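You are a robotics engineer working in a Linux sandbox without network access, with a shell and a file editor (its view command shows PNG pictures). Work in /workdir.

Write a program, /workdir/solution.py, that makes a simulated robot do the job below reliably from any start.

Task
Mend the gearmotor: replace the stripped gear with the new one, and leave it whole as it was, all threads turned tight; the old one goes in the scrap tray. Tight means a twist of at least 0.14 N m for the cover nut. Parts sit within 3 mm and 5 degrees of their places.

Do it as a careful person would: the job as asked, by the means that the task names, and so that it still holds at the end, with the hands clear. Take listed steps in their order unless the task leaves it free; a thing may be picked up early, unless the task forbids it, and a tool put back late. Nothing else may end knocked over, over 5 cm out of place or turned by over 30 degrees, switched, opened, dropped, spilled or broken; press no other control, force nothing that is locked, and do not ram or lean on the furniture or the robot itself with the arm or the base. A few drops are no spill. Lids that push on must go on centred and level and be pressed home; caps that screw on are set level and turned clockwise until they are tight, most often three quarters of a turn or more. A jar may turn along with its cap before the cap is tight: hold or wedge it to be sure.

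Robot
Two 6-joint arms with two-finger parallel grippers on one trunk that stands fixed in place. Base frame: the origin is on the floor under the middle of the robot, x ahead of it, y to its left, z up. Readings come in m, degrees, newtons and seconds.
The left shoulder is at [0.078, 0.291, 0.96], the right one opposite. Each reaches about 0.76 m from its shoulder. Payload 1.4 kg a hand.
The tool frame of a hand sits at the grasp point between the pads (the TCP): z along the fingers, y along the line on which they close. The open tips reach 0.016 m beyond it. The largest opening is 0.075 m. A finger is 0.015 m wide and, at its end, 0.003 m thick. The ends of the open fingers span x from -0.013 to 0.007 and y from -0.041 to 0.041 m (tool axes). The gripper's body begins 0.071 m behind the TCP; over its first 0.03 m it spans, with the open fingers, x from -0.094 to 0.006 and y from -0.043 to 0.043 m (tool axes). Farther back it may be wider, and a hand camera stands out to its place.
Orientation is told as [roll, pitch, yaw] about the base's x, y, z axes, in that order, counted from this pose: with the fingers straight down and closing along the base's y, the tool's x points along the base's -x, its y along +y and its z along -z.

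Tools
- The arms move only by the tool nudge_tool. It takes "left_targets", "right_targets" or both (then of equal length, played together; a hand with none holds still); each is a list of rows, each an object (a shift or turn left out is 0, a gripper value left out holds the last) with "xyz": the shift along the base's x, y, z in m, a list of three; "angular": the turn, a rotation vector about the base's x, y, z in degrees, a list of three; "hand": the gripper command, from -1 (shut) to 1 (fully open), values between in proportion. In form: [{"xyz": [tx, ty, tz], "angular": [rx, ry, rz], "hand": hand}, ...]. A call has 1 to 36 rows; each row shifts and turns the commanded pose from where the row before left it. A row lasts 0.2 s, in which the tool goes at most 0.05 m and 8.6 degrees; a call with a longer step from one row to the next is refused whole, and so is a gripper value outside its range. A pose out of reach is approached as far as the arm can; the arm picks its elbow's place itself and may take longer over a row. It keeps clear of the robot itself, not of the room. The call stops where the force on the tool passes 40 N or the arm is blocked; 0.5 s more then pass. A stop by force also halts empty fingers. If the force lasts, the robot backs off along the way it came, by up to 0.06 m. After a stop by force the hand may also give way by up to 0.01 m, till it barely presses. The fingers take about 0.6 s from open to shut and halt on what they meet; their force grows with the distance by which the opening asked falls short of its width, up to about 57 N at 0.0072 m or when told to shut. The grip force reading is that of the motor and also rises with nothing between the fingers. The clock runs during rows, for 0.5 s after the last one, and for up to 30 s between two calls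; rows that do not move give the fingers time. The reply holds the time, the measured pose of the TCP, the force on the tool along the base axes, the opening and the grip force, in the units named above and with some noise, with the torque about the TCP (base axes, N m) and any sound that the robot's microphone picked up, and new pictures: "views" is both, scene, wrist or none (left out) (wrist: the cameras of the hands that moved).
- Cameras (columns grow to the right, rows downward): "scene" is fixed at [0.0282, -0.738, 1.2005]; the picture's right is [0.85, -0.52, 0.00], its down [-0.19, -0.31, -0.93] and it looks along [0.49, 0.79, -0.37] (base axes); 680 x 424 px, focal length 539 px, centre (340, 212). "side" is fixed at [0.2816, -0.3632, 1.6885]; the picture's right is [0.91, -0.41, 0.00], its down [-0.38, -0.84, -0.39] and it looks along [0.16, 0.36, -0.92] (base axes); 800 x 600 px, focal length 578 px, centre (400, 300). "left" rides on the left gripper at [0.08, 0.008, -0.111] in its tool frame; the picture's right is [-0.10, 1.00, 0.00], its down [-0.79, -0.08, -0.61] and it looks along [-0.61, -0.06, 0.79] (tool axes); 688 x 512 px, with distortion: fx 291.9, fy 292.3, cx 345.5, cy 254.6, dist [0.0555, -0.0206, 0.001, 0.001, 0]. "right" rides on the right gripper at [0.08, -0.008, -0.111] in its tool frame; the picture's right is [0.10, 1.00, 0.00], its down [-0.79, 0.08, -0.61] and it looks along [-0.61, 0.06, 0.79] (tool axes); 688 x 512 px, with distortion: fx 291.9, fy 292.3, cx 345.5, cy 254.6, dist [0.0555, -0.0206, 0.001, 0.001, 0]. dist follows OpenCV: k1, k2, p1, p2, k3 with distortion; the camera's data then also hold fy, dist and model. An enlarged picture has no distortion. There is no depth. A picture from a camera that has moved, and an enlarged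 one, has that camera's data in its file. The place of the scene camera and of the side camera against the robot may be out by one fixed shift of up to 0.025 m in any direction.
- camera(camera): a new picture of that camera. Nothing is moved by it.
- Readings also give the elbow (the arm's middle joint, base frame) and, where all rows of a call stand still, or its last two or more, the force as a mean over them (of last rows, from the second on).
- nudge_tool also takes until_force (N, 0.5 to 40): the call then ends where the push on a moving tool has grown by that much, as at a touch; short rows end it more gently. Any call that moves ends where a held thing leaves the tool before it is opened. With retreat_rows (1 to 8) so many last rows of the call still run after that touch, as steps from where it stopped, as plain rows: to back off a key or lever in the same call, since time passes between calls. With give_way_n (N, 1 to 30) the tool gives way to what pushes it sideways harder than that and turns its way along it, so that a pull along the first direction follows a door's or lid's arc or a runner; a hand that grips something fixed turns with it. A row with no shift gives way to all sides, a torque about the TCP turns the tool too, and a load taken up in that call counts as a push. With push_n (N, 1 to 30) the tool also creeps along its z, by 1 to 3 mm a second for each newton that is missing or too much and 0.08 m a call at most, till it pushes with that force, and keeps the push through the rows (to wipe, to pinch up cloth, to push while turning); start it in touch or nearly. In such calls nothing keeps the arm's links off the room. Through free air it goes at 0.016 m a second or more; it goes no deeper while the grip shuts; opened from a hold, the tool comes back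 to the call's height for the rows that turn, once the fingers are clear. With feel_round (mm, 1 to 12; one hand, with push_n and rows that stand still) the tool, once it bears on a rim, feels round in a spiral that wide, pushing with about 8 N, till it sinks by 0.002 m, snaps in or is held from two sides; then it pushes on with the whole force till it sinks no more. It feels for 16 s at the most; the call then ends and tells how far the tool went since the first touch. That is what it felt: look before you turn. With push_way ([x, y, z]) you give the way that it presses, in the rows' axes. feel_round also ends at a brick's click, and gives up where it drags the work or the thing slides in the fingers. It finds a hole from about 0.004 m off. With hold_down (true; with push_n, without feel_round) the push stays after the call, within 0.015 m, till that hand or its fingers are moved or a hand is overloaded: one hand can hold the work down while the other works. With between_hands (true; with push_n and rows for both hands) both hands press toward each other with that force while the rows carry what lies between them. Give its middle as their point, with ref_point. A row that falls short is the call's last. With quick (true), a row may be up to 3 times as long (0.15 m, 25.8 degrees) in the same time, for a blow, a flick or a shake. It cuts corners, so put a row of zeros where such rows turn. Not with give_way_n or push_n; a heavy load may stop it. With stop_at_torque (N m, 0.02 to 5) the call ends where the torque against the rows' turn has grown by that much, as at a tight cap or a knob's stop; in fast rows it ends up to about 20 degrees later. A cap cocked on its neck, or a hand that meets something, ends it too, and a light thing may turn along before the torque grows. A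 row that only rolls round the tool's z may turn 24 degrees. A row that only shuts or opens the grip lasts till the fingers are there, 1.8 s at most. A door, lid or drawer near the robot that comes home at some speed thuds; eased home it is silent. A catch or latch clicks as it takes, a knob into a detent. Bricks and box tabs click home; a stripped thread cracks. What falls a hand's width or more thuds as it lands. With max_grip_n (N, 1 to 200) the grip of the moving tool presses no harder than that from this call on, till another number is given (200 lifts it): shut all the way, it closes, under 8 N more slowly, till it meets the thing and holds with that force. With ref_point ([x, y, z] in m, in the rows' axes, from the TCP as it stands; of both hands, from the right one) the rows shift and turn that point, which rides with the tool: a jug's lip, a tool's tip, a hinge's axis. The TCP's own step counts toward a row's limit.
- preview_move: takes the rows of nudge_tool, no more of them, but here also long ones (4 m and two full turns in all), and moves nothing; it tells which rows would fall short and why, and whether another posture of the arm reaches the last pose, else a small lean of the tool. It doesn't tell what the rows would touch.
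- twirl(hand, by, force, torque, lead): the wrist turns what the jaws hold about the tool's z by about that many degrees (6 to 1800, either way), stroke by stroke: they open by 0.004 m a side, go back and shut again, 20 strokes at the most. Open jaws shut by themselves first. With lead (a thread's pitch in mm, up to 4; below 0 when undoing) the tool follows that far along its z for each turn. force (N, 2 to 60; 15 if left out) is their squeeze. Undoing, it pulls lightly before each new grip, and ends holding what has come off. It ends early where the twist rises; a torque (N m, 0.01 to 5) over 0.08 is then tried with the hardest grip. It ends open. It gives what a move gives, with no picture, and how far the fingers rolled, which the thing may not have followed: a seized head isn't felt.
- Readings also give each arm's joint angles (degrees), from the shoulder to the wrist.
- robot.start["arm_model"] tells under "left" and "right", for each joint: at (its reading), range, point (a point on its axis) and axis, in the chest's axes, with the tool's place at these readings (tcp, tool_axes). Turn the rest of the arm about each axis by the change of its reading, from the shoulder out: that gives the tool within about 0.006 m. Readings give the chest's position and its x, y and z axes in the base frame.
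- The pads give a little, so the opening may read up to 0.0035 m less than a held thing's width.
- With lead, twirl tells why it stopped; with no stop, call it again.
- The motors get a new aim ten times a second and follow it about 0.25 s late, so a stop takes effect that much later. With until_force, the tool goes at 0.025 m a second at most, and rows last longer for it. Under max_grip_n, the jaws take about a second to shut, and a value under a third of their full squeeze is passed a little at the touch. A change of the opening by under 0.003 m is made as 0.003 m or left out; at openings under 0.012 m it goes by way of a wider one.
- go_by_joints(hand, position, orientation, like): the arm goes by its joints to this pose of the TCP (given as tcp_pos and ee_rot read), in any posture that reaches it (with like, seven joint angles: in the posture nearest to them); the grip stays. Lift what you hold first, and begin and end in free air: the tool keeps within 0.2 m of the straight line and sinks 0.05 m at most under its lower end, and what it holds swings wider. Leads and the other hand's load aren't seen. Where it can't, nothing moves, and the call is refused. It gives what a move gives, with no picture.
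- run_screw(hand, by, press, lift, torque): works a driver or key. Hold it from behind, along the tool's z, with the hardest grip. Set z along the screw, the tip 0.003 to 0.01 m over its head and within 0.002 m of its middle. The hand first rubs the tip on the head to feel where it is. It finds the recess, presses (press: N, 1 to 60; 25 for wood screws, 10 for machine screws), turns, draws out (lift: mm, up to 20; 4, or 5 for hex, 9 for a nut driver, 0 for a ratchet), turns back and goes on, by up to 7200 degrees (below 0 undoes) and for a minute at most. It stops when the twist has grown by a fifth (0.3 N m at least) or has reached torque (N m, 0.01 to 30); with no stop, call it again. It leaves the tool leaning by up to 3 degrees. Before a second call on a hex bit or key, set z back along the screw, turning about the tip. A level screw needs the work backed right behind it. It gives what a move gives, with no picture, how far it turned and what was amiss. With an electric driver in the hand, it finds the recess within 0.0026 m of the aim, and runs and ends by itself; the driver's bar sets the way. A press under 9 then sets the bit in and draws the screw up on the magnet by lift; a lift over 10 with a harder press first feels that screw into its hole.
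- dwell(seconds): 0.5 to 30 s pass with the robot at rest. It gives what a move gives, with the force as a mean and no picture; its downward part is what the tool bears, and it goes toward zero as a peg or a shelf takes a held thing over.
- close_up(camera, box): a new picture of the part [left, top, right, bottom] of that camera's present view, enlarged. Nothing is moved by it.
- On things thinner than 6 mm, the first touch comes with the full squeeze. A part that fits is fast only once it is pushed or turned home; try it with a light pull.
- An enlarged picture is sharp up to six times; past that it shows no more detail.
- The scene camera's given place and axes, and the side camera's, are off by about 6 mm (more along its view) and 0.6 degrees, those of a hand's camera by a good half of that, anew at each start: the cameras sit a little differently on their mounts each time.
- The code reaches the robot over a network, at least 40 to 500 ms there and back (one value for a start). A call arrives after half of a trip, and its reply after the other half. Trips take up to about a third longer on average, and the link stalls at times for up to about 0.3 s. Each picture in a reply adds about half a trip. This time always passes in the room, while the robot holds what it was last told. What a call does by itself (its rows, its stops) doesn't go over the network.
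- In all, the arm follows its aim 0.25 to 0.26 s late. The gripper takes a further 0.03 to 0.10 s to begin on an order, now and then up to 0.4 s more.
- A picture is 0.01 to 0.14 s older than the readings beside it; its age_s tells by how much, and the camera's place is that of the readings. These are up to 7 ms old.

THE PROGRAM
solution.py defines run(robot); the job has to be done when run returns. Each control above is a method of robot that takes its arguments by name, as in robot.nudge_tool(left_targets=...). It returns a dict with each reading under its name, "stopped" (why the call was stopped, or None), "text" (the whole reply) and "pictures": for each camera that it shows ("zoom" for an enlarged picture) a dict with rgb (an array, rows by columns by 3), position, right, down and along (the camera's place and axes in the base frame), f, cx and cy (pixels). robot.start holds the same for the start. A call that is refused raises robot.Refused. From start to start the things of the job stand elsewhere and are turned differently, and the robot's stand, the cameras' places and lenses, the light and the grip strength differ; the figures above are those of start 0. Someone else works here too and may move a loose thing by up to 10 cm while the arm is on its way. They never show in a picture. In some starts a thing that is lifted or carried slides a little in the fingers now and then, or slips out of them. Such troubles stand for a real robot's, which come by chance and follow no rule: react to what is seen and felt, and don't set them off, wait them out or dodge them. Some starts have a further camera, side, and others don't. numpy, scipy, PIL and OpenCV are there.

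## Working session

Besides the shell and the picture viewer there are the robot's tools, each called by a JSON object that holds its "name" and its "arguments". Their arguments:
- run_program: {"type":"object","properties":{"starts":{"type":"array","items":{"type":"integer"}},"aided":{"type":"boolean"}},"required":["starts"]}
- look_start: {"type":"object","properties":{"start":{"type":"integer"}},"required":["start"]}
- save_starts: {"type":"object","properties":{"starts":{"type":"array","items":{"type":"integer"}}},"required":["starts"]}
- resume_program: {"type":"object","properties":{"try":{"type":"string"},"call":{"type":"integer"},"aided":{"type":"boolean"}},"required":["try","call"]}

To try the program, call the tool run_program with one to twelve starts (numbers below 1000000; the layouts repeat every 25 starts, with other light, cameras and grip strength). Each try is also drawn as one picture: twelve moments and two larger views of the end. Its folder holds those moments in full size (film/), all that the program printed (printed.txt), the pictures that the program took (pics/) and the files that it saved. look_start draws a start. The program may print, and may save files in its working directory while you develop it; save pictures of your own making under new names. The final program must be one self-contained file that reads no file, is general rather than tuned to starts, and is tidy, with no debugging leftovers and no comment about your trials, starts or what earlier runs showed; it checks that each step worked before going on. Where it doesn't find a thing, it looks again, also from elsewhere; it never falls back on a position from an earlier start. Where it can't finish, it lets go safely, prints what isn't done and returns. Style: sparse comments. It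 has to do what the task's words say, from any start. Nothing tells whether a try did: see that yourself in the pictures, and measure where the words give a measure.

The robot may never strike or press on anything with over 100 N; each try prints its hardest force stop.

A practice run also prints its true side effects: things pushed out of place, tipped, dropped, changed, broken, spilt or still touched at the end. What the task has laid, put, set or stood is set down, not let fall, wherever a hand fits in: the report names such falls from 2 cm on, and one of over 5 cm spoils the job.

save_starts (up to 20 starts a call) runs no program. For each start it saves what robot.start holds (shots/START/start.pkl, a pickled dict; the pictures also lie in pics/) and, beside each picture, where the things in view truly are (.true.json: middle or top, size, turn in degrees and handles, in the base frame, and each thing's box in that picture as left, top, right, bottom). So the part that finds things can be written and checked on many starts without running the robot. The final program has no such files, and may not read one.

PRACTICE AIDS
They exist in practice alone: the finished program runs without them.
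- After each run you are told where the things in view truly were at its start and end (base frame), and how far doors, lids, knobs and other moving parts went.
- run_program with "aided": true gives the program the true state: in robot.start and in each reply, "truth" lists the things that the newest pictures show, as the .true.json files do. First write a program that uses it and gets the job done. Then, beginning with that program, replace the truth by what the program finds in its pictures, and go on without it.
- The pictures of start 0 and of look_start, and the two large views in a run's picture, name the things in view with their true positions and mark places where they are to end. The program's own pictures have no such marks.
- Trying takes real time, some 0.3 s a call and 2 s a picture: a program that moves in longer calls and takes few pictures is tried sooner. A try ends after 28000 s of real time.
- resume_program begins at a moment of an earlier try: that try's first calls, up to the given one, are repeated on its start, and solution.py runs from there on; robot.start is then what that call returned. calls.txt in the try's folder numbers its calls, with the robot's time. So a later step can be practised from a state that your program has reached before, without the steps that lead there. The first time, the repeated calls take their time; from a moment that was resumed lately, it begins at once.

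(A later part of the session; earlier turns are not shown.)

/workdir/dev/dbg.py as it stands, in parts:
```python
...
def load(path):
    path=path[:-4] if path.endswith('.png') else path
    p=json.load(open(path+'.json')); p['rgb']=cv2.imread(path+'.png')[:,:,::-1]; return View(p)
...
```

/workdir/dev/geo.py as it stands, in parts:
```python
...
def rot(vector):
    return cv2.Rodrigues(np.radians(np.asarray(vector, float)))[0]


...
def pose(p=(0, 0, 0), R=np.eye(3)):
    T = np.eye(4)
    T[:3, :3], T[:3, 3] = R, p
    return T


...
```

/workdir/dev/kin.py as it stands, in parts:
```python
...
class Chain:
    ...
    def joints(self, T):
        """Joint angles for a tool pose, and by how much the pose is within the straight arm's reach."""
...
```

{"name": "run_program", "arguments": {"starts": [16,23,6,20,0,2,5,9]}}

```text
start 16: the program ran to its end; ended at 135 s after 82 calls; force stops 0; side effects: none; picture: runs/011_start16/film.png
truly, at the start (base frame, m): new gear middle [0.472, -0.338, 0.751], turned 100.0 degrees; black gear middle [0.51, -0.211, 0.807], turned -135.0 degrees; blue gear middle [0.491, -0.23, 0.814], turned -135.0 degrees; gold gear middle [0.472, -0.249, 0.821], turned -135.0 degrees; output gear middle [0.452, -0.27, 0.839], turned -135.0 degrees; gear cover plate middle [0.488, -0.233, 0.841], turned -135.0 degrees; cover nut middle [0.557, -0.164, 0.845], turned -135.0 degrees; cover nut middle [0.419, -0.303, 0.845], turned -135.0 degrees; stripped gear middle [0.528, -0.193, 0.8], turned -135.0 degrees; scrap tray top [0.219, -0.502, 0.744], turned -135.0 degrees; scrap tray middle [0.219, -0.502, 0.757], turned -135.0 degrees; leaflet middle [0.649, -0.478, 0.873], turned -149.0 degrees
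truly, at the end (base frame, m): new gear middle [0.472, -0.338, 0.751], turned 100.0 degrees; black gear middle [0.51, -0.211, 0.807], turned -135.0 degrees; blue gear middle [0.491, -0.23, 0.814], turned -135.0 degrees; gold gear middle [0.472, -0.249, 0.821], turned -135.0 degrees; output gear middle [0.452, -0.27, 0.839], turned -135.0 degrees; gear cover plate middle [0.488, -0.233, 0.841], turned -135.0 degrees; cover nut middle [0.557, -0.164, 0.845], turned -135.0 degrees; cover nut middle [0.419, -0.303, 0.845], turned -135.0 degrees; stripped gear middle [0.528, -0.193, 0.8], turned -135.0 degrees; scrap tray top [0.219, -0.502, 0.744], turned -135.0 degrees; scrap tray middle [0.219, -0.502, 0.757], turned -135.0 degrees; leaflet middle [0.649, -0.478, 0.873], turned -149.0 degrees
go None ['left hand out of reach, approached as far as the arm can: row 10 (row 10: joint 4 at its end (1 is at the shoulder); short by 0.008 m and 4.0 degrees)', 'right hand out of reach, approached as far as the arm can: row 10 (row 10: joint 4 at its end (1 is at the shoulder); short by 0.008 m and 3.0 degrees)']
up None ['left hand out of reach, approached as far as the arm can: row 3 (row 3: joint 4 at its end (1 is at the shoulder); short by 0.007 m and 1.0 degrees)']
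up None ['right hand out of reach, approached as far as the arm can: row 1 (row 1: joint 4 at its end (1 is at the shoulder); short by 0.004 m and 1.0 degrees)']

start 23: the program ran to its end; ended at 147 s after 82 calls; force stops 0; side effects: none; picture: runs/011_start23/film.png
truly, at the start (base frame, m): new gear middle [0.45, -0.101, 0.752], turned 2.0 degrees; black gear middle [0.51, 0.061, 0.807], turned -90.0 degrees; blue gear middle [0.51, 0.035, 0.814], turned -90.0 degrees; gold gear middle [0.51, 0.008, 0.821], turned -90.0 degrees; output gear middle [0.51, -0.021, 0.839], turned -90.0 degrees; gear cover plate middle [0.51, 0.03, 0.841], turned -90.0 degrees; cover nut middle [0.51, 0.128, 0.845], turned -90.0 degrees; cover nut middle [0.51, -0.068, 0.845], turned -90.0 degrees; stripped gear middle [0.51, 0.087, 0.8], turned -90.0 degrees; scrap tray top [0.51, -0.35, 0.744], turned -90.0 degrees; scrap tray middle [0.51, -0.35, 0.757], turned -90.0 degrees
truly, at the end (base frame, m): new gear middle [0.45, -0.101, 0.752], turned 2.0 degrees; black gear middle [0.51, 0.061, 0.807], turned -90.0 degrees; blue gear middle [0.51, 0.035, 0.814], turned -90.0 degrees; gold gear middle [0.51, 0.008, 0.821], turned -90.0 degrees; output gear middle [0.51, -0.021, 0.839], turned -90.0 degrees; gear cover plate middle [0.51, 0.03, 0.841], turned -90.0 degrees; cover nut middle [0.51, 0.128, 0.845], turned -90.0 degrees; cover nut middle [0.51, -0.068, 0.845], turned -90.0 degrees; stripped gear middle [0.51, 0.087, 0.8], turned -90.0 degrees; scrap tray top [0.51, -0.35, 0.744], turned -90.0 degrees; scrap tray middle [0.51, -0.35, 0.757], turned -90.0 degrees
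go None ['left hand out of reach, approached as far as the arm can: row 10 (row 10: joint 4 at its end (1 is at the shoulder); short by 0.009 m and 4.0 degrees)', 'right hand out of reach, approached as far as the arm can: row 10 (row 10: joint 4 at its end (1 is at the shoulder); short by 0.008 m and 3.0 degrees)']
up None ['right hand out of reach, approached as far as the arm can: row 1 (row 1: joint 4 at its end (1 is at the shoulder); short by 0.004 m and 1.0 degrees)']
up None ['left hand out of reach, approached as far as the arm can: row 1 (row 1: joint 4 at its end (1 is at the shoulder); short by 0.004 m and 1.0 degrees)']

start 6: the program ran to its end; ended at 161 s after 82 calls; force stops 0; side effects: none; picture: runs/011_start6/film.png
truly, at the start (base frame, m): new gear middle [0.582, 0.218, 0.747], turned -110.0 degrees; black gear middle [0.51, 0.261, 0.807], turned -90.0 degrees; blue gear middle [0.51, 0.235, 0.814], turned -90.0 degrees; gold gear middle [0.51, 0.208, 0.821], turned -90.0 degrees; output gear middle [0.51, 0.179, 0.839], turned -90.0 degrees; gear cover plate middle [0.51, 0.23, 0.841], turned -90.0 degrees; cover nut middle [0.51, 0.328, 0.845], turned -90.0 degrees; cover nut middle [0.51, 0.132, 0.845], turned -90.0 degrees; stripped gear middle [0.51, 0.287, 0.8], turned -90.0 degrees; scrap tray top [0.51, -0.15, 0.744], turned -90.0 degrees; scrap tray middle [0.51, -0.15, 0.757], turned -90.0 degrees
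truly, at the end (base frame, m): new gear middle [0.582, 0.218, 0.747], turned -110.0 degrees; black gear middle [0.51, 0.261, 0.807], turned -90.0 degrees; blue gear middle [0.51, 0.235, 0.814], turned -90.0 degrees; gold gear middle [0.51, 0.208, 0.821], turned -90.0 degrees; output gear middle [0.51, 0.179, 0.839], turned -90.0 degrees; gear cover plate middle [0.51, 0.23, 0.841], turned -90.0 degrees; cover nut middle [0.51, 0.328, 0.845], turned -90.0 degrees; cover nut middle [0.51, 0.132, 0.845], turned -90.0 degrees; stripped gear middle [0.51, 0.287, 0.8], turned -90.0 degrees; scrap tray top [0.51, -0.15, 0.744], turned -90.0 degrees; scrap tray middle [0.51, -0.15, 0.757], turned -90.0 degrees; leaflet middle [0.749, 0.213, 0.873], turned -86.0 degrees
go None ['left hand out of reach, approached as far as the arm can: row 10 (row 10: joint 4 at its end (1 is at the shoulder); short by 0.009 m and 4.0 degrees)', 'right hand out of reach, approached as far as the arm can: row 10 (row 10: joint 4 at its end (1 is at the shoulder); short by 0.008 m and 3.0 degrees)']
up None ['left hand out of reach, approached as far as the arm can: row 1 (row 1: joint 4 at its end (1 is at the shoulder); short by 0.004 m and 1.0 degrees)', 'right hand out of reach, approached as far as the arm can: row 1 (row 1: joint 4 at its end (1 is at the shoulder); short by 0.004 m and 1.0 degrees)']

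start 20: the program ran to its end; ended at 137 s after 82 calls; force stops 0; side effects: none; picture: runs/011_start20/film.png
truly, at the start (base frame, m): new gear middle [0.387, -0.011, 0.747], turned -34.0 degrees; black gear middle [0.41, 0.211, 0.807], turned -90.0 degrees; blue gear middle [0.41, 0.185, 0.814], turned -90.0 degrees; gold gear middle [0.41, 0.158, 0.821], turned -90.0 degrees; output gear middle [0.41, 0.129, 0.839], turned -90.0 degrees; gear cover plate middle [0.41, 0.18, 0.841], turned -90.0 degrees; cover nut middle [0.41, 0.278, 0.845], turned -90.0 degrees; cover nut middle [0.41, 0.082, 0.845], turned -90.0 degrees; stripped gear middle [0.41, 0.237, 0.8], turned -90.0 degrees; scrap tray top [0.41, -0.2, 0.744], turned -90.0 degrees; scrap tray middle [0.41, -0.2, 0.757], turned -90.0 degrees; leaflet middle [0.66, 0.161, 0.873], turned -99.0 degrees
truly, at the end (base frame, m): new gear middle [0.387, -0.011, 0.747], turned -34.0 degrees; black gear middle [0.41, 0.211, 0.807], turned -90.0 degrees; blue gear middle [0.41, 0.185, 0.814], turned -90.0 degrees; gold gear middle [0.41, 0.158, 0.821], turned -90.0 degrees; output gear middle [0.41, 0.129, 0.839], turned -90.0 degrees; gear cover plate middle [0.41, 0.18, 0.841], turned -90.0 degrees; cover nut middle [0.41, 0.278, 0.845], turned -90.0 degrees; cover nut middle [0.41, 0.082, 0.845], turned -90.0 degrees; stripped gear middle [0.41, 0.237, 0.8], turned -90.0 degrees; scrap tray top [0.41, -0.2, 0.744], turned -90.0 degrees; scrap tray middle [0.41, -0.2, 0.757], turned -90.0 degrees; leaflet middle [0.66, 0.161, 0.873], turned -99.0 degrees
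go None ['left hand out of reach, approached as far as the arm can: row 10 (row 10: joint 4 at its end (1 is at the shoulder); short by 0.008 m and 4.0 degrees)', 'right hand out of reach, approached as far as the arm can: row 10 (row 10: joint 4 at its end (1 is at the shoulder); short by 0.008 m and 3.0 degrees)']
up None ['right hand out of reach, approached as far as the arm can: row 3 (row 3: joint 4 at its end (1 is at the shoulder); short by 0.007 m and 1.0 degrees)']
up None ['left hand out of reach, approached as far as the arm can: row 1 (row 1: joint 4 at its end (1 is at the shoulder); short by 0.003 m and 1.0 degrees)']

start 0: the program ran to its end; ended at 160 s after 82 calls; force stops 0; side effects: none; picture: runs/011_start0/film.png
truly, at the start (base frame, m): new gear middle [0.375, -0.094, 0.747], turned 123.0 degrees; black gear middle [0.51, 0.111, 0.807], turned -90.0 degrees; blue gear middle [0.51, 0.085, 0.814], turned -90.0 degrees; gold gear middle [0.51, 0.058, 0.821], turned -90.0 degrees; output gear middle [0.51, 0.029, 0.839], turned -90.0 degrees; gear cover plate middle [0.51, 0.08, 0.841], turned -90.0 degrees; cover nut middle [0.51, 0.178, 0.845], turned -90.0 degrees; cover nut middle [0.51, -0.018, 0.845], turned -90.0 degrees; stripped gear middle [0.51, 0.137, 0.8], turned -90.0 degrees; scrap tray top [0.51, -0.3, 0.744], turned -90.0 degrees; scrap tray middle [0.51, -0.3, 0.757], turned -90.0 degrees
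truly, at the end (base frame, m): new gear middle [0.375, -0.094, 0.747], turned 123.0 degrees; black gear middle [0.51, 0.111, 0.807], turned -90.0 degrees; blue gear middle [0.51, 0.085, 0.814], turned -90.0 degrees; gold gear middle [0.51, 0.058, 0.821], turned -90.0 degrees; output gear middle [0.51, 0.029, 0.839], turned -90.0 degrees; gear cover plate middle [0.51, 0.08, 0.841], turned -90.0 degrees; cover nut middle [0.51, 0.178, 0.845], turned -90.0 degrees; cover nut middle [0.51, -0.018, 0.845], turned -90.0 degrees; stripped gear middle [0.51, 0.137, 0.8], turned -90.0 degrees; scrap tray top [0.51, -0.3, 0.744], turned -90.0 degrees; scrap tray middle [0.51, -0.3, 0.757], turned -90.0 degrees
go None ['left hand out of reach, approached as far as the arm can: row 10 (row 10: joint 4 at its end (1 is at the shoulder); short by 0.009 m and 4.0 degrees)', 'right hand out of reach, approached as far as the arm can: row 10 (row 10: joint 4 at its end (1 is at the shoulder); short by 0.008 m and 3.0 degrees)']
up None ['right hand out of reach, approached as far as the arm can: row 3 (row 3: joint 4 at its end (1 is at the shoulder); short by 0.008 m and 1.0 degrees)']
up None ['left hand out of reach, approached as far as the arm can: row 1 (row 1: joint 4 at its end (1 is at the shoulder); short by 0.003 m and 1.0 degrees)']

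start 2: the program ran to its end; ended at 138 s after 82 calls; force stops 0; side effects: none; picture: runs/011_start2/film.png
truly, at the start (base frame, m): new gear middle [0.344, -0.148, 0.75], turned -134.0 degrees; black gear middle [0.41, 0.161, 0.807], turned -90.0 degrees; blue gear middle [0.41, 0.135, 0.814], turned -90.0 degrees; gold gear middle [0.41, 0.108, 0.821], turned -90.0 degrees; output gear middle [0.41, 0.079, 0.839], turned -90.0 degrees; gear cover plate middle [0.41, 0.13, 0.841], turned -90.0 degrees; cover nut middle [0.41, 0.228, 0.845], turned -90.0 degrees; cover nut middle [0.41, 0.032, 0.845], turned -90.0 degrees; stripped gear middle [0.41, 0.187, 0.8], turned -90.0 degrees; scrap tray top [0.41, -0.25, 0.744], turned -90.0 degrees; scrap tray middle [0.41, -0.25, 0.757], turned -90.0 degrees; leaflet middle [0.7, 0.147, 0.873], turned -107.0 degrees
truly, at the end (base frame, m): new gear middle [0.344, -0.148, 0.75], turned -134.0 degrees; black gear middle [0.41, 0.161, 0.807], turned -90.0 degrees; blue gear middle [0.41, 0.135, 0.814], turned -90.0 degrees; gold gear middle [0.41, 0.108, 0.821], turned -90.0 degrees; output gear middle [0.41, 0.079, 0.839], turned -90.0 degrees; gear cover plate middle [0.41, 0.13, 0.841], turned -90.0 degrees; cover nut middle [0.41, 0.228, 0.845], turned -90.0 degrees; cover nut middle [0.41, 0.032, 0.845], turned -90.0 degrees; stripped gear middle [0.41, 0.187, 0.8], turned -90.0 degrees; scrap tray top [0.41, -0.25, 0.744], turned -90.0 degrees; scrap tray middle [0.41, -0.25, 0.757], turned -90.0 degrees; leaflet middle [0.7, 0.147, 0.873], turned -107.0 degrees
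go None ['left hand out of reach, approached as far as the arm can: row 10 (row 10: joint 4 at its end (1 is at the shoulder); short by 0.005 m and 2.0 degrees)', 'right hand out of reach, approached as far as the arm can: row 10 (row 10: joint 4 at its end (1 is at the shoulder); short by 0.009 m and 3.0 degrees)']
up None ['left hand out of reach, approached as far as the arm can: row 3 (row 3: joint 4 at its end (1 is at the shoulder); short by 0.007 m and 1.0 degrees)']
up None ['right hand out of reach, approached as far as the arm can: row 1 (row 1: joint 4 at its end (1 is at the shoulder); short by 0.004 m and 1.0 degrees)']

start 5: the program ran to its end; ended at 162 s after 82 calls; force stops 0; side effects: none; picture: runs/011_start5/film.png
truly, at the start (base frame, m): new gear middle [0.554, -0.043, 0.747], turned -126.0 degrees; black gear middle [0.46, 0.061, 0.807], turned -90.0 degrees; blue gear middle [0.46, 0.035, 0.814], turned -90.0 degrees; gold gear middle [0.46, 0.008, 0.821], turned -90.0 degrees; output gear middle [0.46, -0.021, 0.839], turned -90.0 degrees; gear cover plate middle [0.46, 0.03, 0.841], turned -90.0 degrees; cover nut middle [0.46, 0.128, 0.845], turned -90.0 degrees; cover nut middle [0.46, -0.068, 0.845], turned -90.0 degrees; stripped gear middle [0.46, 0.087, 0.8], turned -90.0 degrees; scrap tray top [0.438, -0.286, 0.744], turned -153.0 degrees; scrap tray middle [0.438, -0.286, 0.757], turned -153.0 degrees
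truly, at the end (base frame, m): new gear middle [0.554, -0.043, 0.747], turned -126.0 degrees; black gear middle [0.46, 0.061, 0.807], turned -90.0 degrees; blue gear middle [0.46, 0.035, 0.814], turned -90.0 degrees; gold gear middle [0.46, 0.008, 0.821], turned -90.0 degrees; output gear middle [0.46, -0.021, 0.839], turned -90.0 degrees; gear cover plate middle [0.46, 0.03, 0.841], turned -90.0 degrees; cover nut middle [0.46, 0.128, 0.845], turned -90.0 degrees; cover nut middle [0.46, -0.068, 0.845], turned -90.0 degrees; stripped gear middle [0.46, 0.087, 0.8], turned -90.0 degrees; scrap tray top [0.438, -0.286, 0.744], turned -153.0 degrees; scrap tray middle [0.438, -0.286, 0.757], turned -153.0 degrees
go None ['left hand out of reach, approached as far as the arm can: row 10 (row 10: joint 4 at its end (1 is at the shoulder); short by 0.006 m and 2.0 degrees)', 'right hand out of reach, approached as far as the arm can: row 10 (row 10: joint 4 at its end (1 is at the shoulder); short by 0.008 m and 3.0 degrees)']
up None ['left hand out of reach, approached as far as the arm can: row 1 (row 1: joint 4 at its end (1 is at the shoulder); short by 0.004 m and 1.0 degrees)', 'right hand out of reach, approached as far as the arm can: row 1 (row 1: joint 4 at its end (1 is at the shoulder); short by 0.004 m and 1.0 degrees)']

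start 9: the program ran to its end; ended at 160 s after 82 calls; force stops 0; side effects: none; picture: runs/011_start9/film.png
truly, at the start (base frame, m): new gear middle [0.54, 0.04, 0.747], turned -20.0 degrees; black gear middle [0.46, 0.161, 0.807], turned -90.0 degrees; blue gear middle [0.46, 0.135, 0.814], turned -90.0 degrees; gold gear middle [0.46, 0.108, 0.821], turned -90.0 degrees; output gear middle [0.46, 0.079, 0.839], turned -90.0 degrees; gear cover plate middle [0.46, 0.13, 0.841], turned -90.0 degrees; cover nut middle [0.46, 0.228, 0.845], turned -90.0 degrees; cover nut middle [0.46, 0.032, 0.845], turned -90.0 degrees; stripped gear middle [0.46, 0.187, 0.8], turned -90.0 degrees; scrap tray top [0.46, -0.25, 0.744], turned -90.0 degrees; scrap tray middle [0.46, -0.25, 0.757], turned -90.0 degrees; leaflet middle [0.711, 0.109, 0.873], turned -85.0 degrees
truly, at the end (base frame, m): new gear middle [0.54, 0.04, 0.747], turned -20.0 degrees; black gear middle [0.46, 0.161, 0.807], turned -90.0 degrees; blue gear middle [0.46, 0.135, 0.814], turned -90.0 degrees; gold gear middle [0.46, 0.108, 0.821], turned -90.0 degrees; output gear middle [0.46, 0.079, 0.839], turned -90.0 degrees; gear cover plate middle [0.46, 0.13, 0.841], turned -90.0 degrees; cover nut middle [0.46, 0.228, 0.845], turned -90.0 degrees; cover nut middle [0.46, 0.032, 0.845], turned -90.0 degrees; stripped gear middle [0.46, 0.187, 0.8], turned -90.0 degrees; scrap tray top [0.46, -0.25, 0.744], turned -90.0 degrees; scrap tray middle [0.46, -0.25, 0.757], turned -90.0 degrees
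go None ['left hand out of reach, approached as far as the arm can: row 10 (row 10: joint 4 at its end (1 is at the shoulder); short by 0.009 m and 4.0 degrees)', 'right hand out of reach, approached as far as the arm can: row 10 (row 10: joint 4 at its end (1 is at the shoulder); short by 0.008 m and 3.0 degrees)']
up None ['right hand out of reach, approached as far as the arm can: row 1 (row 1: joint 4 at its end (1 is at the shoulder); short by 0.004 m and 1.0 degrees)']
up None ['left hand out of reach, approached as far as the arm can: row 1 (row 1: joint 4 at its end (1 is at the shoulder); short by 0.004 m and 1.0 degrees)']
```

```bash
cd /workdir/dev; cat > t_sag.py <<'E'
import sys,pickle
from kin import *
np.set_printoptions(suppress=True,linewidth=220,precision=2)
w=np.array([1,1,-1,1,1,1.])
for s in map(int,sys.argv[1:]):
    D=pickle.load(open(f'/workdir/runs/011_start{s}/log.pkl','rb')); L=D['L']
    for k in (0,1):
        print('start',s,'arm',k,'still',L[0]['cmd'][k]-L[0]['q'][k])
        for i in range(1,len(L)-9,9):
            e=np.array([l['cmd'][k]-l['q'][k] for l in L[i:i+9]])
            up,dn=e[1:4].mean(0),e[4:7].mean(0)
            print(' q',L[i]['q'][k][1:4].round(),'mid',(up+dn)/2,'half',(up-dn)/2*w,'dith-mid',e[8]-(up+dn)/2, 'sd',np.sqrt((e[1:4].var(0)+e[4:7].var(0))*.75))
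E
python3 t_sag.py 16 23 6 20
```

```text
start 16 arm 0 still [-0. -0.  0.  0.  0. -0.]
 q [ 9. 92. 80.] mid [-0.04  0.06 -0.19  0.17 -0.04 -0.06] half [0.11 0.34 0.32 0.29 0.2  0.23] dith-mid [-0.23 -0.19  0.55 -0.5   0.14 -0.21] sd [0.1  0.18 0.16 0.2  0.11 0.19]
 q [25. 80. 76.] mid [-0.13  0.03 -0.09  0.12  0.05 -0.  ] half [0.12 0.43 0.34 0.35 0.28 0.22] dith-mid [ 0.11 -0.37  0.5  -0.39 -0.05 -0.02] sd [0.13 0.1  0.18 0.16 0.12 0.15]
 q [41. 50. 85.] mid [  2.11   6.35 -11.44   7.35   0.61  -5.89] half [0.11 0.72 0.98 1.65 0.39 0.18] dith-mid [ 0.04  0.09  0.15 -0.56  0.1   0.04] sd [0.07 0.25 0.66 0.26 0.16 0.03]
 q [24. 76. 66.] mid [ 1.73  4.57 -6.96  2.3   0.93 -6.45] half [0.   0.54 0.66 0.37 0.3  0.  ] dith-mid [ 0.09  0.16 -0.13  0.15 -0.    0.22] sd [0.07 0.15 0.29 0.29 0.11 0.11]
 q [  3. 113.  58.] mid [ 2.38  3.97 -4.61  1.7  -0.12 -6.06] half [-0.08  0.44  0.47  0.35  0.53 -0.09] dith-mid [-0.14 -0.25 -0.05  0.42 -0.04  0.13] sd [0.14 0.18 0.13 0.05 0.16 0.09]
 q [ -3. 113.  70.] mid [ 2.28  3.78 -3.92 -0.65  1.34 -5.83] half [-0.11  0.32  0.54  0.37  0.37 -0.08] dith-mid [-0.18  0.02 -0.09  0.    0.13 -0.39] sd [0.1  0.19 0.15 0.12 0.12 0.11]
 q [  1. 119.  29.] mid [ 1.67  4.24 -5.39  1.77  0.55 -6.66] half [-0.13  0.27  0.31  0.19  0.57 -0.1 ] dith-mid [-0.09 -0.06  0.13 -0.13  0.02 -0.08] sd [0.13 0.06 0.1  0.13 0.12 0.09]
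 q [18. 88. 47.] mid [ 2.01  3.91 -6.04  2.8  -0.01 -6.62] half [-0.    0.48  0.48  0.23  0.46 -0.02] dith-mid [ 0.1  -0.37  0.31  0.01 -0.11  0.17] sd [0.08 0.12 0.14 0.16 0.19 0.1 ]
start 16 arm 1 still [0. 0. 0. 0. 0. 0.]
 q [ 9. 91. 80.] mid [ 0.02  0.07 -0.19  0.08 -0.02  0.17] half [0.2  0.54 0.43 0.33 0.25 0.18] dith-mid [-0.01  0.07 -0.04  0.01 -0.18 -0.16] sd [0.1  0.11 0.18 0.15 0.17 0.08]
 q [24. 81. 75.] mid [ 0.14 -0.03  0.06 -0.12 -0.02  0.22] half [0.11 0.42 0.32 0.33 0.39 0.09] dith-mid [ 0.02  0.23 -0.52  0.18  0.02 -0.06] sd [0.1  0.17 0.16 0.17 0.16 0.06]
 q [41. 51. 84.] mid [ -0.     6.37 -11.82   7.97   0.11  -6.35] half [-0.03  0.96  1.41  2.3   0.24 -0.23] dith-mid [ 0.26  0.67 -1.22 -0.2   0.13  0.2 ] sd [0.14 0.16 0.1  0.2  0.13 0.16]
 q [24. 76. 66.] mid [-0.03  4.6  -7.42  2.58  1.04 -6.51] half [ 0.08  0.42  0.49  0.4   0.25 -0.  ] dith-mid [ 0.12  0.24 -0.52  0.38 -0.06  0.28] sd [0.07 0.16 0.22 0.21 0.06 0.11]
 q [  4. 113.  57.] mid [ 1.39  3.2  -4.27  1.95 -0.12 -5.21] half [ 0.03  0.39  0.6   0.49  0.36 -0.09] dith-mid [-0.11 -0.19  0.02  0.03  0.   -0.03] sd [0.11 0.07 0.07 0.12 0.12 0.09]
 q [ -3. 113.  69.] mid [ 1.3   3.59 -4.25  0.35  1.11 -5.09] half [-0.11  0.35  0.37  0.23  0.39 -0.1 ] dith-mid [ 0.01  0.01 -0.08  0.08 -0.09 -0.01] sd [0.13 0.12 0.17 0.13 0.17 0.12]
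 q [  2. 119.  29.] mid [ 1.46  3.38 -4.71  1.82  0.17 -5.17] half [-0.1   0.45  0.48  0.35  0.51  0.  ] dith-mid [ 0.01  0.25 -0.1  -0.03 -0.06  0.24] sd [0.17 0.09 0.15 0.14 0.24 0.17]
 q [18. 89. 46.] mid [ 1.02  3.76 -6.34  3.29  0.08 -5.78] half [-0.    0.46  0.57  0.52  0.4  -0.02] dith-mid [ 0.01  0.14 -0.01 -0.01 -0.14  0.24] sd [0.06 0.14 0.08 0.07 0.07 0.14]
start 23 arm 0 still [ 0.  0. -0.  0.  0.  0.]
 q [ 9. 92. 80.] mid [ 0.07  0.01 -0.16  0.11 -0.03  0.04] half [0.11 0.09 0.02 0.06 0.32 0.21] dith-mid [-0.17  0.14 -0.49  0.18  0.03 -0.24] sd [0.09 0.07 0.12 0.11 0.11 0.08]
 q [25. 80. 76.] mid [-0.05 -0.03 -0.04  0.01  0.08 -0.12] half [0.19 0.47 0.42 0.35 0.28 0.33] dith-mid [ 0.07 -0.3   0.49 -0.22  0.02  0.14] sd [0.07 0.19 0.2  0.2  0.15 0.1 ]
 q [41. 51. 87.] mid [  1.81   6.63 -12.08   6.24   0.12  -6.41] half [-0.06  0.68  1.05  0.61  0.36  0.  ] dith-mid [ 0.06  0.08 -0.06  0.1   0.05  0.08] sd [0.14 0.29 0.61 0.35 0.19 0.14]
 q [23. 78. 64.] mid [ 1.47  5.67 -8.87  3.47  0.77 -6.67] half [0.01 0.5  0.63 0.43 0.3  0.04] dith-mid [-0.03 -0.46  0.5  -0.34 -0.   -0.04] sd [0.08 0.16 0.23 0.18 0.14 0.07]
 q [  3. 113.  57.] mid [ 1.52  3.67 -4.55  1.65 -0.22 -6.76] half [-0.01  0.42  0.58  0.39  0.41 -0.1 ] dith-mid [ 0.13  0.17 -0.27  0.02  0.05  0.22] sd [0.13 0.12 0.16 0.14 0.17 0.14]
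 q [ -4. 114.  70.] mid [ 1.57  4.56 -5.02  0.1   1.09 -6.64] half [-0.14  0.38  0.58  0.35  0.38 -0.02] dith-mid [-0.06  0.07 -0.08  0.01  0.06  0.04] sd [0.16 0.21 0.23 0.26 0.19 0.13]
 q [  1. 119.  29.] mid [ 1.23  4.35 -5.59  1.89  0.28 -7.21] half [-0.09  0.26  0.34  0.26  0.53  0.03] dith-mid [-0.13 -0.05 -0.04  0.13  0.2   0.15] sd [0.06 0.14 0.18 0.19 0.16 0.14]
 q [18. 89. 46.] mid [ 1.59  4.08 -6.43  3.03 -0.14 -6.98] half [-0.02  0.53  0.7   0.48  0.34 -0.03] dith-mid [ 0.01 -0.34  0.5  -0.41 -0.04 -0.05] sd [0.09 0.1  0.22 0.19 0.17 0.22]
start 23 arm 1 still [-0. -0.  0.  0.  0. -0.]
 q [ 9. 91. 80.] mid [-0.18  0.07 -0.18  0.03  0.04 -0.11] half [0.15 0.22 0.15 0.21 0.24 0.28] dith-mid [ 0.28  0.02  0.03  0.03 -0.24  0.31] sd [0.13 0.11 0.11 0.11 0.08 0.06]
 q [24. 81. 75.] mid [-0.04  0.09 -0.09 -0.11 -0.02  0.06] half [0.14 0.51 0.45 0.35 0.35 0.2 ] dith-mid [ 0.13 -0.14  0.06 -0.01 -0.08 -0.07] sd [0.11 0.18 0.25 0.24 0.19 0.12]
 q [41. 51. 88.] mid [ -0.09   6.52 -11.68   6.24   0.23  -6.4 ] half [0.06 0.55 0.57 0.41 0.24 0.06] dith-mid [ 0.18  0.41 -1.16  0.44  0.12  0.19] sd [0.13 0.24 0.38 0.27 0.2  0.17]
 q [23. 77. 65.] mid [-0.23  4.7  -7.61  2.79  1.19 -6.52] half [0.06 0.47 0.4  0.34 0.33 0.04] dith-mid [-0.    0.35 -0.45  0.05  0.11 -0.1 ] sd [0.11 0.16 0.23 0.2  0.11 0.13]
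 q [  4. 113.  57.] mid [ 1.23  3.37 -4.37  2.01 -0.21 -5.32] half [-0.02  0.53  0.59  0.5   0.41 -0.19] dith-mid [ 0.1  -0.17  0.14 -0.14  0.04  0.31] sd [0.08 0.16 0.11 0.06 0.09 0.05]
 q [ -3. 114.  69.] mid [ 1.13  3.7  -4.3   0.25  1.06 -5.32] half [-0.04  0.26  0.48  0.43  0.39 -0.  ] dith-mid [-0.17  0.15 -0.07 -0.    0.18  0.08] sd [0.16 0.03 0.06 0.04 0.12 0.11]
 q [  2. 119.  29.] mid [ 1.15  3.56 -4.91  1.9   0.36 -5.38] half [0.02 0.21 0.37 0.35 0.43 0.03] dith-mid [ 0.07  0.14 -0.1   0.23 -0.11  0.07] sd [0.13 0.09 0.1  0.15 0.12 0.1 ]
 q [18. 89. 46.] mid [ 0.72  3.91 -6.36  3.28  0.17 -6.03] half [0.12 0.57 0.69 0.53 0.4  0.1 ] dith-mid [-0.08 -0.25  0.21 -0.01  0.12  0.15] sd [0.07 0.24 0.27 0.24 0.1  0.1 ]
start 6 arm 0 still [-0.  0.  0. -0.  0. -0.]
 q [ 9. 91. 80.] mid [ 0.1   0.04 -0.04 -0.04 -0.09  0.13] half [0.09 0.27 0.25 0.16 0.32 0.23] dith-mid [-0.   -0.34  0.11  0.07  0.09 -0.14] sd [0.05 0.17 0.22 0.21 0.07 0.09]
 q [24. 80. 76.] mid [ 0.02  0.05 -0.03 -0.    0.03  0.08] half [0.13 0.34 0.19 0.2  0.34 0.23] dith-mid [ 0.17  0.06 -0.26 -0.02 -0.13  0.1 ] sd [0.12 0.16 0.18 0.16 0.15 0.09]
 q [41. 51. 88.] mid [  1.92   6.45 -11.82   6.32   0.2   -6.2 ] half [0.04 0.86 1.4  0.71 0.31 0.11] dith-mid [ 0.09 -0.23  0.85 -0.62  0.05  0.01] sd [0.1  0.17 0.18 0.18 0.22 0.13]
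 q [23. 77. 64.] mid [ 1.62  5.26 -8.37  3.34  0.6  -6.63] half [ 0.07  0.52  0.62  0.33  0.25 -0.02] dith-mid [-0.16 -0.1   0.35 -0.38  0.2  -0.12] sd [0.09 0.15 0.15 0.15 0.16 0.1 ]
 q [  4. 113.  57.] mid [ 1.81  3.48 -4.54  1.73 -0.19 -6.48] half [-0.03  0.34  0.55  0.42  0.44 -0.07] dith-mid [-0.09 -0.04  0.05  0.1   0.09 -0.11] sd [0.11 0.07 0.06 0.08 0.1  0.07]
 q [ -3. 114.  69.] mid [ 1.82  4.26 -4.74 -0.02  1.02 -6.29] half [-0.11  0.27  0.44  0.26  0.34  0.03] dith-mid [ 0.01  0.06  0.    0.11 -0.01 -0.08] sd [0.13 0.13 0.13 0.15 0.12 0.08]
 q [  2. 119.  29.] mid [ 1.42  4.19 -5.44  1.78  0.2  -6.99] half [-0.05  0.42  0.65  0.5   0.48 -0.02] dith-mid [-0.02 -0.03 -0.04  0.25  0.14  0.01] sd [0.06 0.08 0.1  0.11 0.07 0.14]
 q [18. 89. 47.] mid [ 1.83  3.71 -5.95  2.62 -0.3  -6.86] half [-0.03  0.6   0.78  0.61  0.55  0.03] dith-mid [-0.14  0.05 -0.28  0.25  0.13  0.18] sd [0.07 0.2  0.19 0.21 0.11 0.15]
start 6 arm 1 still [0. 0. 0. 0. 0. 0.]
 q [10. 91. 80.] mid [-0.02 -0.11  0.14 -0.15  0.01  0.08] half [0.19 0.29 0.28 0.28 0.21 0.19] dith-mid [-0.04  0.04 -0.09  0.08 -0.11  0.16] sd [0.06 0.07 0.09 0.1  0.09 0.08]
 q [24. 80. 75.] mid [ 0.01 -0.15  0.19 -0.21  0.1   0.04] half [0.23 0.38 0.38 0.41 0.16 0.16] dith-mid [-0.08  0.04  0.14 -0.1   0.1  -0.11] sd [0.07 0.25 0.35 0.24 0.09 0.08]
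 q [41. 51. 88.] mid [ -0.02   6.53 -11.83   6.22   0.27  -6.38] half [-0.    0.78  0.99  0.63  0.17 -0.09] dith-mid [-0.11  0.05 -0.51  0.3   0.22  0.05] sd [0.15 0.24 0.5  0.31 0.16 0.17]
 q [24. 76. 66.] mid [-0.11  4.61 -7.32  2.42  1.14 -6.49] half [ 0.05  0.38  0.4   0.32  0.34 -0.01] dith-mid [ 0.    0.01 -0.13  0.2   0.19 -0.02] sd [0.09 0.15 0.18 0.24 0.18 0.11]
 q [  4. 112.  58.] mid [ 1.12  3.28 -4.22  1.89 -0.04 -5.33] half [0.02 0.43 0.58 0.4  0.32 0.05] dith-mid [ 0.    0.03 -0.07  0.01  0.05  0.01] sd [0.13 0.2  0.2  0.2  0.16 0.14]
 q [ -3. 113.  70.] mid [ 1.06  3.6  -4.08  0.03  1.1  -5.3 ] half [0.01 0.41 0.49 0.34 0.29 0.02] dith-mid [-0.03  0.04 -0.05  0.18  0.14  0.02] sd [0.1  0.16 0.17 0.12 0.05 0.11]
 q [  2. 119.  29.] mid [ 1.21  3.4  -4.68  1.77  0.48 -5.42] half [-0.    0.36  0.48  0.42  0.3  -0.01] dith-mid [ 0.01  0.06 -0.1  -0.03 -0.2  -0.  ] sd [0.08 0.12 0.15 0.2  0.09 0.16]
 q [18. 89. 46.] mid [ 0.79  3.81 -6.08  3.13  0.22 -6.03] half [ 0.05  0.53  0.76  0.67  0.37 -0.06] dith-mid [-0.04 -0.05  0.02 -0.07  0.02  0.08] sd [0.09 0.14 0.21 0.24 0.21 0.16]
start 20 arm 0 still [-0.  0.  0. -0.  0. -0.]
 q [ 8. 91. 80.] mid [ 0.12  0.16 -0.27  0.09 -0.04 -0.11] half [0.09 0.5  0.48 0.32 0.33 0.16] dith-mid [-0.16 -0.2   0.19 -0.07  0.14 -0.03] sd [0.12 0.18 0.2  0.13 0.15 0.06]
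 q [24. 80. 76.] mid [-0.01  0.2  -0.24  0.06  0.04  0.02] half [0.08 0.34 0.29 0.25 0.32 0.11] dith-mid [ 0.08  0.15 -0.41  0.35 -0.04 -0.05] sd [0.05 0.14 0.17 0.09 0.11 0.04]
 q [41. 51. 88.] mid [  1.74   6.27 -11.46   6.16   0.2   -6.49] half [0.03 1.06 1.44 0.74 0.32 0.08] dith-mid [ 0.06  0.27 -0.37  0.14  0.14  0.19] sd [0.15 0.25 0.44 0.29 0.19 0.15]
 q [23. 78. 64.] mid [ 1.39  5.21 -8.32  3.3   0.61 -6.97] half [0.01 0.46 0.54 0.32 0.38 0.  ] dith-mid [ 0.09 -0.19  0.31 -0.16  0.02  0.05] sd [0.12 0.05 0.06 0.07 0.2  0.19]
 q [  4. 112.  58.] mid [ 1.65  3.51 -4.56  1.83 -0.27 -6.8 ] half [-0.06  0.36  0.68  0.62  0.33 -0.23] dith-mid [ 0.12 -0.32  0.35 -0.25 -0.01  0.19] sd [0.11 0.15 0.11 0.09 0.13 0.11]
 q [ -3. 114.  70.] mid [ 1.73  4.53 -5.    0.17  0.91 -6.37] half [-0.02  0.23  0.48  0.47  0.19  0.  ] dith-mid [-0.2  -0.16  0.11  0.    0.24 -0.21] sd [0.07 0.06 0.07 0.05 0.05 0.07]
 q [  2. 119.  29.] mid [ 1.23  4.05 -5.58  2.05  0.16 -7.24] half [-0.03  0.19  0.29  0.3   0.4  -0.02] dith-mid [ 0.   -0.15  0.21 -0.15  0.23 -0.08] sd [0.06 0.1  0.12 0.21 0.11 0.22]
 q [18. 88. 47.] mid [ 1.5   3.79 -6.09  2.87 -0.19 -7.24] half [0.05 0.49 0.53 0.33 0.47 0.12] dith-mid [ 0.2  -0.08  0.04 -0.05 -0.12  0.2 ] sd [0.05 0.14 0.18 0.2  0.08 0.14]
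start 20 arm 1 still [ 0.  0.  0. -0.  0.  0.]
 q [ 9. 91. 80.] mid [-0.13 -0.12  0.01 -0.05  0.11 -0.13] half [0.1  0.25 0.18 0.16 0.24 0.2 ] dith-mid [ 0.17  0.01  0.08 -0.03 -0.21  0.27] sd [0.11 0.15 0.14 0.16 0.12 0.2 ]
 q [25. 80. 76.] mid [ 0.04 -0.1   0.03 -0.12  0.04 -0.03] half [0.06 0.27 0.22 0.21 0.31 0.2 ] dith-mid [-0.14  0.01  0.04 -0.06 -0.04  0.03] sd [0.07 0.14 0.11 0.15 0.12 0.17]
 q [41. 51. 88.] mid [  0.38   6.79 -11.86   6.36   0.7   -6.01] half [0.07 0.74 0.95 0.56 0.29 0.17] dith-mid [ 0.07 -0.14  0.22 -0.07 -0.08  0.17] sd [0.1  0.22 0.57 0.35 0.2  0.08]
 q [24. 76. 66.] mid [ 0.2   4.02 -6.25  1.81  1.43 -6.22] half [-0.02  0.48  0.41  0.14  0.38 -0.07] dith-mid [ 0.05 -0.05 -0.04  0.01  0.18 -0.14] sd [0.1  0.17 0.19 0.19 0.14 0.11]
 q [  4. 112.  57.] mid [ 1.69  3.04 -3.77  1.9   0.08 -4.84] half [-0.05  0.37  0.45  0.35  0.38 -0.13] dith-mid [-0.06 -0.01 -0.28  0.38 -0.06  0.06] sd [0.11 0.14 0.23 0.27 0.17 0.08]
 q [ -2. 112.  70.] mid [ 1.51  2.67 -2.97 -0.45  1.39 -4.86] half [0.07 0.35 0.35 0.2  0.28 0.13] dith-mid [ 0.02 -0.13  0.23  0.03 -0.15  0.08] sd [0.08 0.15 0.12 0.1  0.15 0.14]
 q [  3. 117.  29.] mid [ 1.52  2.96 -3.84  1.47  0.59 -5.03] half [0.04 0.47 0.58 0.34 0.36 0.12] dith-mid [-0.    0.2  -0.29 -0.03  0.09  0.13] sd [0.08 0.04 0.05 0.07 0.21 0.16]
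 q [18. 88. 47.] mid [ 1.09  3.55 -5.37  2.79  0.51 -5.73] half [0.04 0.31 0.29 0.16 0.34 0.07] dith-mid [-0.12 -0.08  0.01  0.05 -0.09 -0.16] sd [0.09 0.08 0.09 0.14 0.16 0.11]
```

```bash
cd /workdir/dev; cat > t_sag2.py <<'E'
import sys,pickle
from kin import *
np.set_printoptions(suppress=True,linewidth=220,precision=2)
w=np.array([1,1,-1,1,1,1.])
for s in (16,23,6,20,0,2,5,9):
    D=pickle.load(open(f'/workdir/runs/011_start{s}/log.pkl','rb')); L=D['L']
    for k in (0,1):
        c=D['chains'][k]
        idx=[i+j for i in range(28,len(L)-8,9) for j in range(1,7)]
        sg=np.array([1 if L[i]['tag']=='up' else -1 for i in idx])
        def res(p):
            return np.array([c.joints(pose(L[i]['C'][k][:3,3]+p[:3],rot(p[3:6])@L[i]['C'][k][:3,:3]))[0]-L[i]['q'][k]-g*w*p[6:] for i,g in zip(idx,sg)])
        p=least_squares(lambda p:res(p).ravel(),np.r_[np.zeros(6),np.ones(6)*.3]).x
        r=res(p).reshape(-1,6,6)
        print(s,k,'fric',p[6:],'sd',r.std((0,1)),'pose-mean sd',r.mean(1).std(0))
E
python3 t_sag2.py
```

```text
16 0 fric [-0.04 -0.   -0.19 -0.25  0.65  0.02] sd [0.73 0.76 1.07 1.14 1.49 0.53] pose-mean sd [0.73 0.74 1.05 1.12 1.48 0.52]
16 1 fric [ 0.01  0.08 -0.07 -0.1   0.57 -0.  ] sd [0.68 0.52 0.72 0.75 1.27 0.57] pose-mean sd [0.67 0.5  0.7  0.73 1.26 0.56]
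23 0 fric [-0.03  0.05 -0.1  -0.21  0.64  0.04] sd [0.76 0.93 1.36 1.33 1.55 0.6 ] pose-mean sd [0.75 0.92 1.34 1.32 1.54 0.59]
23 1 fric [ 0.04  0.09 -0.04 -0.07  0.57  0.03] sd [0.6  0.55 0.83 0.86 1.23 0.55] pose-mean sd [0.59 0.52 0.8  0.84 1.23 0.53]
6 0 fric [ 0.    0.06 -0.06 -0.17  0.62  0.06] sd [0.74 0.92 1.36 1.4  1.52 0.57] pose-mean sd [0.74 0.91 1.35 1.39 1.51 0.56]
6 1 fric [ 0.03  0.09 -0.05 -0.1   0.52  0.04] sd [0.64 0.55 0.84 0.84 1.22 0.51] pose-mean sd [0.64 0.53 0.8  0.81 1.21 0.5 ]
20 0 fric [ 0.   -0.05 -0.18 -0.21  0.59  0.03] sd [0.71 0.87 1.32 1.38 1.53 0.53] pose-mean sd [0.7  0.86 1.31 1.35 1.53 0.5 ]
20 1 fric [ 0.03  0.05 -0.13 -0.2   0.53  0.08] sd [0.64 0.53 0.76 0.8  1.2  0.51] pose-mean sd [0.63 0.51 0.72 0.77 1.19 0.48]
0 0 fric [ 0.02  0.04 -0.09 -0.16  0.61  0.03] sd [0.77 0.92 1.39 1.39 1.5  0.57] pose-mean sd [0.76 0.9  1.37 1.38 1.5  0.54]
0 1 fric [-0.    0.03 -0.16 -0.15  0.58 -0.02] sd [0.63 0.55 0.83 0.83 1.19 0.45] pose-mean sd [0.62 0.53 0.8  0.8  1.19 0.43]
2 0 fric [ 0.03  0.09 -0.01 -0.08  0.49  0.09] sd [0.62 0.67 0.94 0.9  1.21 0.42] pose-mean sd [0.61 0.65 0.91 0.86 1.2  0.4 ]
2 1 fric [ 0.05  0.04 -0.15 -0.16  0.48  0.09] sd [0.68 0.6  0.96 0.97 1.28 0.58] pose-mean sd [0.67 0.58 0.94 0.95 1.27 0.56]
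5 0 fric [ 0.02  0.14  0.04 -0.11  0.6   0.1 ] sd [0.59 0.63 0.88 0.93 1.15 0.44] pose-mean sd [0.59 0.61 0.86 0.91 1.15 0.42]
5 1 fric [ 0.    0.02 -0.11 -0.14  0.56  0.03] sd [0.63 0.54 0.78 0.79 1.2  0.51] pose-mean sd [0.62 0.52 0.75 0.77 1.19 0.48]
9 0 fric [-0.01  0.1  -0.02 -0.17  0.58  0.02] sd [0.78 0.89 1.35 1.36 1.57 0.61] pose-mean sd [0.77 0.88 1.34 1.35 1.57 0.6 ]
9 1 fric [ 0.02  0.06 -0.08 -0.1   0.58  0.02] sd [0.6  0.63 0.95 0.93 1.17 0.53] pose-mean sd [0.6  0.61 0.92 0.91 1.16 0.49]
```

```bash
cd /workdir/dev; sed -i "s/rot(p\[3:6\])@L\[i\]\['C'\]\[k\]\[:3,:3\]/L[i]['C'][k][:3,:3]@rot(p[3:6])/" t_sag2.py; python3 t_sag2.py; python3 t_sag.py 0 2 5 9 | grep -A2 start | cut -c1-130
```

```text
16 0 fric [0.12 0.31 0.23 0.24 0.3  0.13] sd [0.12 0.16 0.2  0.22 0.14 0.11] pose-mean sd [0.09 0.07 0.1  0.14 0.08 0.04]
16 1 fric [0.13 0.35 0.29 0.31 0.3  0.1 ] sd [0.11 0.12 0.19 0.17 0.15 0.12] pose-mean sd [0.04 0.06 0.14 0.12 0.05 0.03]
23 0 fric [0.12 0.34 0.29 0.26 0.3  0.16] sd [0.1  0.17 0.21 0.2  0.17 0.16] pose-mean sd [0.06 0.11 0.13 0.12 0.05 0.1 ]
23 1 fric [0.16 0.36 0.32 0.33 0.3  0.13] sd [0.14 0.17 0.18 0.15 0.12 0.15] pose-mean sd [0.1  0.03 0.04 0.06 0.04 0.1 ]
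6 0 fric [0.15 0.35 0.33 0.3  0.27 0.17] sd [0.1  0.16 0.17 0.16 0.13 0.14] pose-mean sd [0.06 0.08 0.09 0.07 0.04 0.07]
6 1 fric [0.16 0.36 0.32 0.31 0.25 0.13] sd [0.11 0.15 0.19 0.2  0.16 0.18] pose-mean sd [0.06 0.04 0.04 0.06 0.08 0.12]
20 0 fric [0.16 0.26 0.22 0.28 0.24 0.15] sd [0.12 0.13 0.17 0.19 0.13 0.21] pose-mean sd [0.09 0.07 0.08 0.1  0.06 0.14]
20 1 fric [0.15 0.32 0.24 0.2  0.26 0.17] sd [0.1  0.14 0.18 0.18 0.14 0.16] pose-mean sd [0.05 0.07 0.06 0.05 0.05 0.08]
0 0 fric [0.18 0.33 0.31 0.32 0.26 0.15] sd [0.18 0.21 0.24 0.2  0.16 0.18] pose-mean sd [0.12 0.14 0.16 0.08 0.07 0.08]
0 1 fric [0.12 0.31 0.21 0.26 0.31 0.07] sd [0.14 0.15 0.24 0.2  0.13 0.17] pose-mean sd [0.08 0.04 0.1  0.1  0.06 0.11]
2 0 fric [0.15 0.33 0.3  0.28 0.22 0.17] sd [0.11 0.2  0.29 0.23 0.14 0.15] pose-mean sd [0.05 0.13 0.2  0.09 0.05 0.07]
2 1 fric [0.17 0.31 0.21 0.24 0.21 0.19] sd [0.12 0.14 0.21 0.21 0.15 0.18] pose-mean sd [0.08 0.06 0.14 0.14 0.06 0.15]
5 0 fric [0.13 0.37 0.34 0.25 0.34 0.19] sd [0.12 0.18 0.2  0.18 0.15 0.18] pose-mean sd [0.09 0.11 0.1  0.11 0.09 0.11]
5 1 fric [0.13 0.3  0.26 0.27 0.29 0.12] sd [0.1  0.16 0.22 0.19 0.15 0.16] pose-mean sd [0.03 0.08 0.13 0.11 0.06 0.08]
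9 0 fric [0.15 0.4  0.38 0.31 0.23 0.14] sd [0.1  0.15 0.17 0.13 0.15 0.14] pose-mean sd [0.04 0.08 0.11 0.05 0.05 0.1 ]
9 1 fric [0.14 0.33 0.28 0.3  0.31 0.11] sd [0.13 0.18 0.22 0.19 0.14 0.2 ] pose-mean sd [0.09 0.09 0.14 0.11 0.08 0.12]
start 0 arm 0 still [0. 0. 0. 0. 0. 0.]
 q [ 9. 92. 80.] mid [ 0.09 -0.07 -0.06  0.02  0.    0.23] half [0.02 0.28 0.27 0.24 0.32 0.05] dith-mid [-0.12 -0.39  0.33 -0.03 
 q [24. 81. 75.] mid [ 0.26 -0.12  0.15 -0.13 -0.14  0.13] half [ 0.1   0.22 -0.05  0.16  0.47  0.16] dith-mid [-0.27 -0.1  -0.29 
--
start 0 arm 1 still [ 0. -0.  0. -0.  0.  0.]
 q [ 9. 92. 79.] mid [-0.19 -0.12 -0.02  0.03  0.03 -0.03] half [0.13 0.33 0.27 0.31 0.29 0.2 ] dith-mid [ 0.28  0.    0.12 -0.11 
 q [25. 80. 76.] mid [-0.1  -0.01 -0.09  0.04 -0.   -0.11] half [0.17 0.32 0.11 0.2  0.23 0.22] dith-mid [ 0.21 -0.14 -0.03  0.13 
--
start 2 arm 0 still [ 0.  0. -0.  0.  0.  0.]
 q [ 9. 91. 80.] mid [-0.01 -0.13  0.14 -0.03  0.08  0.01] half [0.24 0.39 0.34 0.31 0.25 0.32] dith-mid [ 0.02 -0.08  0.07 -0.07 
 q [24. 80. 76.] mid [ 0.07  0.16 -0.38  0.19 -0.15 -0.01] half [0.08 0.35 0.14 0.2  0.25 0.2 ] dith-mid [-0.07  0.1  -0.21  0.23 
--
start 2 arm 1 still [0. 0. 0. 0. 0. 0.]
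 q [ 9. 91. 80.] mid [-0.06 -0.01  0.01 -0.04 -0.04  0.01] half [0.05 0.42 0.2  0.2  0.33 0.11] dith-mid [-0.03  0.03  0.13 -0.12 
 q [24. 80. 76.] mid [ 0.11  0.1  -0.16 -0.05 -0.    0.06] half [0.06 0.46 0.47 0.45 0.26 0.24] dith-mid [-0.19  0.12  0.2  -0.21 
--
start 5 arm 0 still [-0. -0.  0.  0.  0. -0.]
 q [ 9. 91. 80.] mid [ 0.02  0.02 -0.19  0.03 -0.08  0.07] half [0.07 0.3  0.31 0.23 0.36 0.22] dith-mid [-0.1  -0.11 -0.24  0.29 
 q [25. 80. 76.] mid [-0.05  0.02 -0.25  0.08 -0.11 -0.1 ] half [0.11 0.32 0.31 0.24 0.32 0.3 ] dith-mid [-0.08  0.12 -0.33  0.36 
--
start 5 arm 1 still [-0.  0. -0.  0.  0. -0.]
 q [ 9. 91. 80.] mid [ 0.14 -0.05 -0.06 -0.02 -0.06  0.28] half [0.11 0.34 0.39 0.4  0.29 0.18] dith-mid [-0.15 -0.01  0.07 -0.02 
 q [25. 80. 76.] mid [ 0.03 -0.09  0.04 -0.03  0.01  0.15] half [0.1  0.14 0.01 0.15 0.28 0.18] dith-mid [-0.07 -0.08  0.02 -0.06 
--
start 9 arm 0 still [-0. -0.  0.  0.  0. -0.]
 q [ 9. 91. 80.] mid [-0.07 -0.13  0.03 -0.03  0.09 -0.05] half [0.12 0.36 0.25 0.16 0.26 0.14] dith-mid [ 0.03  0.06  0.18 -0.12 
 q [24. 80. 76.] mid [-0.04 -0.08 -0.23  0.13  0.04  0.03] half [0.05 0.41 0.1  0.1  0.41 0.05] dith-mid [ 0.06  0.13 -0.01  0.05 
--
start 9 arm 1 still [ 0.  0.  0. -0.  0.  0.]
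 q [ 9. 91. 80.] mid [-0.07  0.05 -0.09 -0.06 -0.02 -0.05] half [0.14 0.45 0.4  0.27 0.28 0.19] dith-mid [-0.14 -0.02  0.08  0.05 
 q [24. 80. 75.] mid [-0.03  0.05 -0.07 -0.13  0.01 -0.05] half [0.16 0.44 0.3  0.26 0.37 0.08] dith-mid [-0.19  0.11 -0.4   0.24 
```

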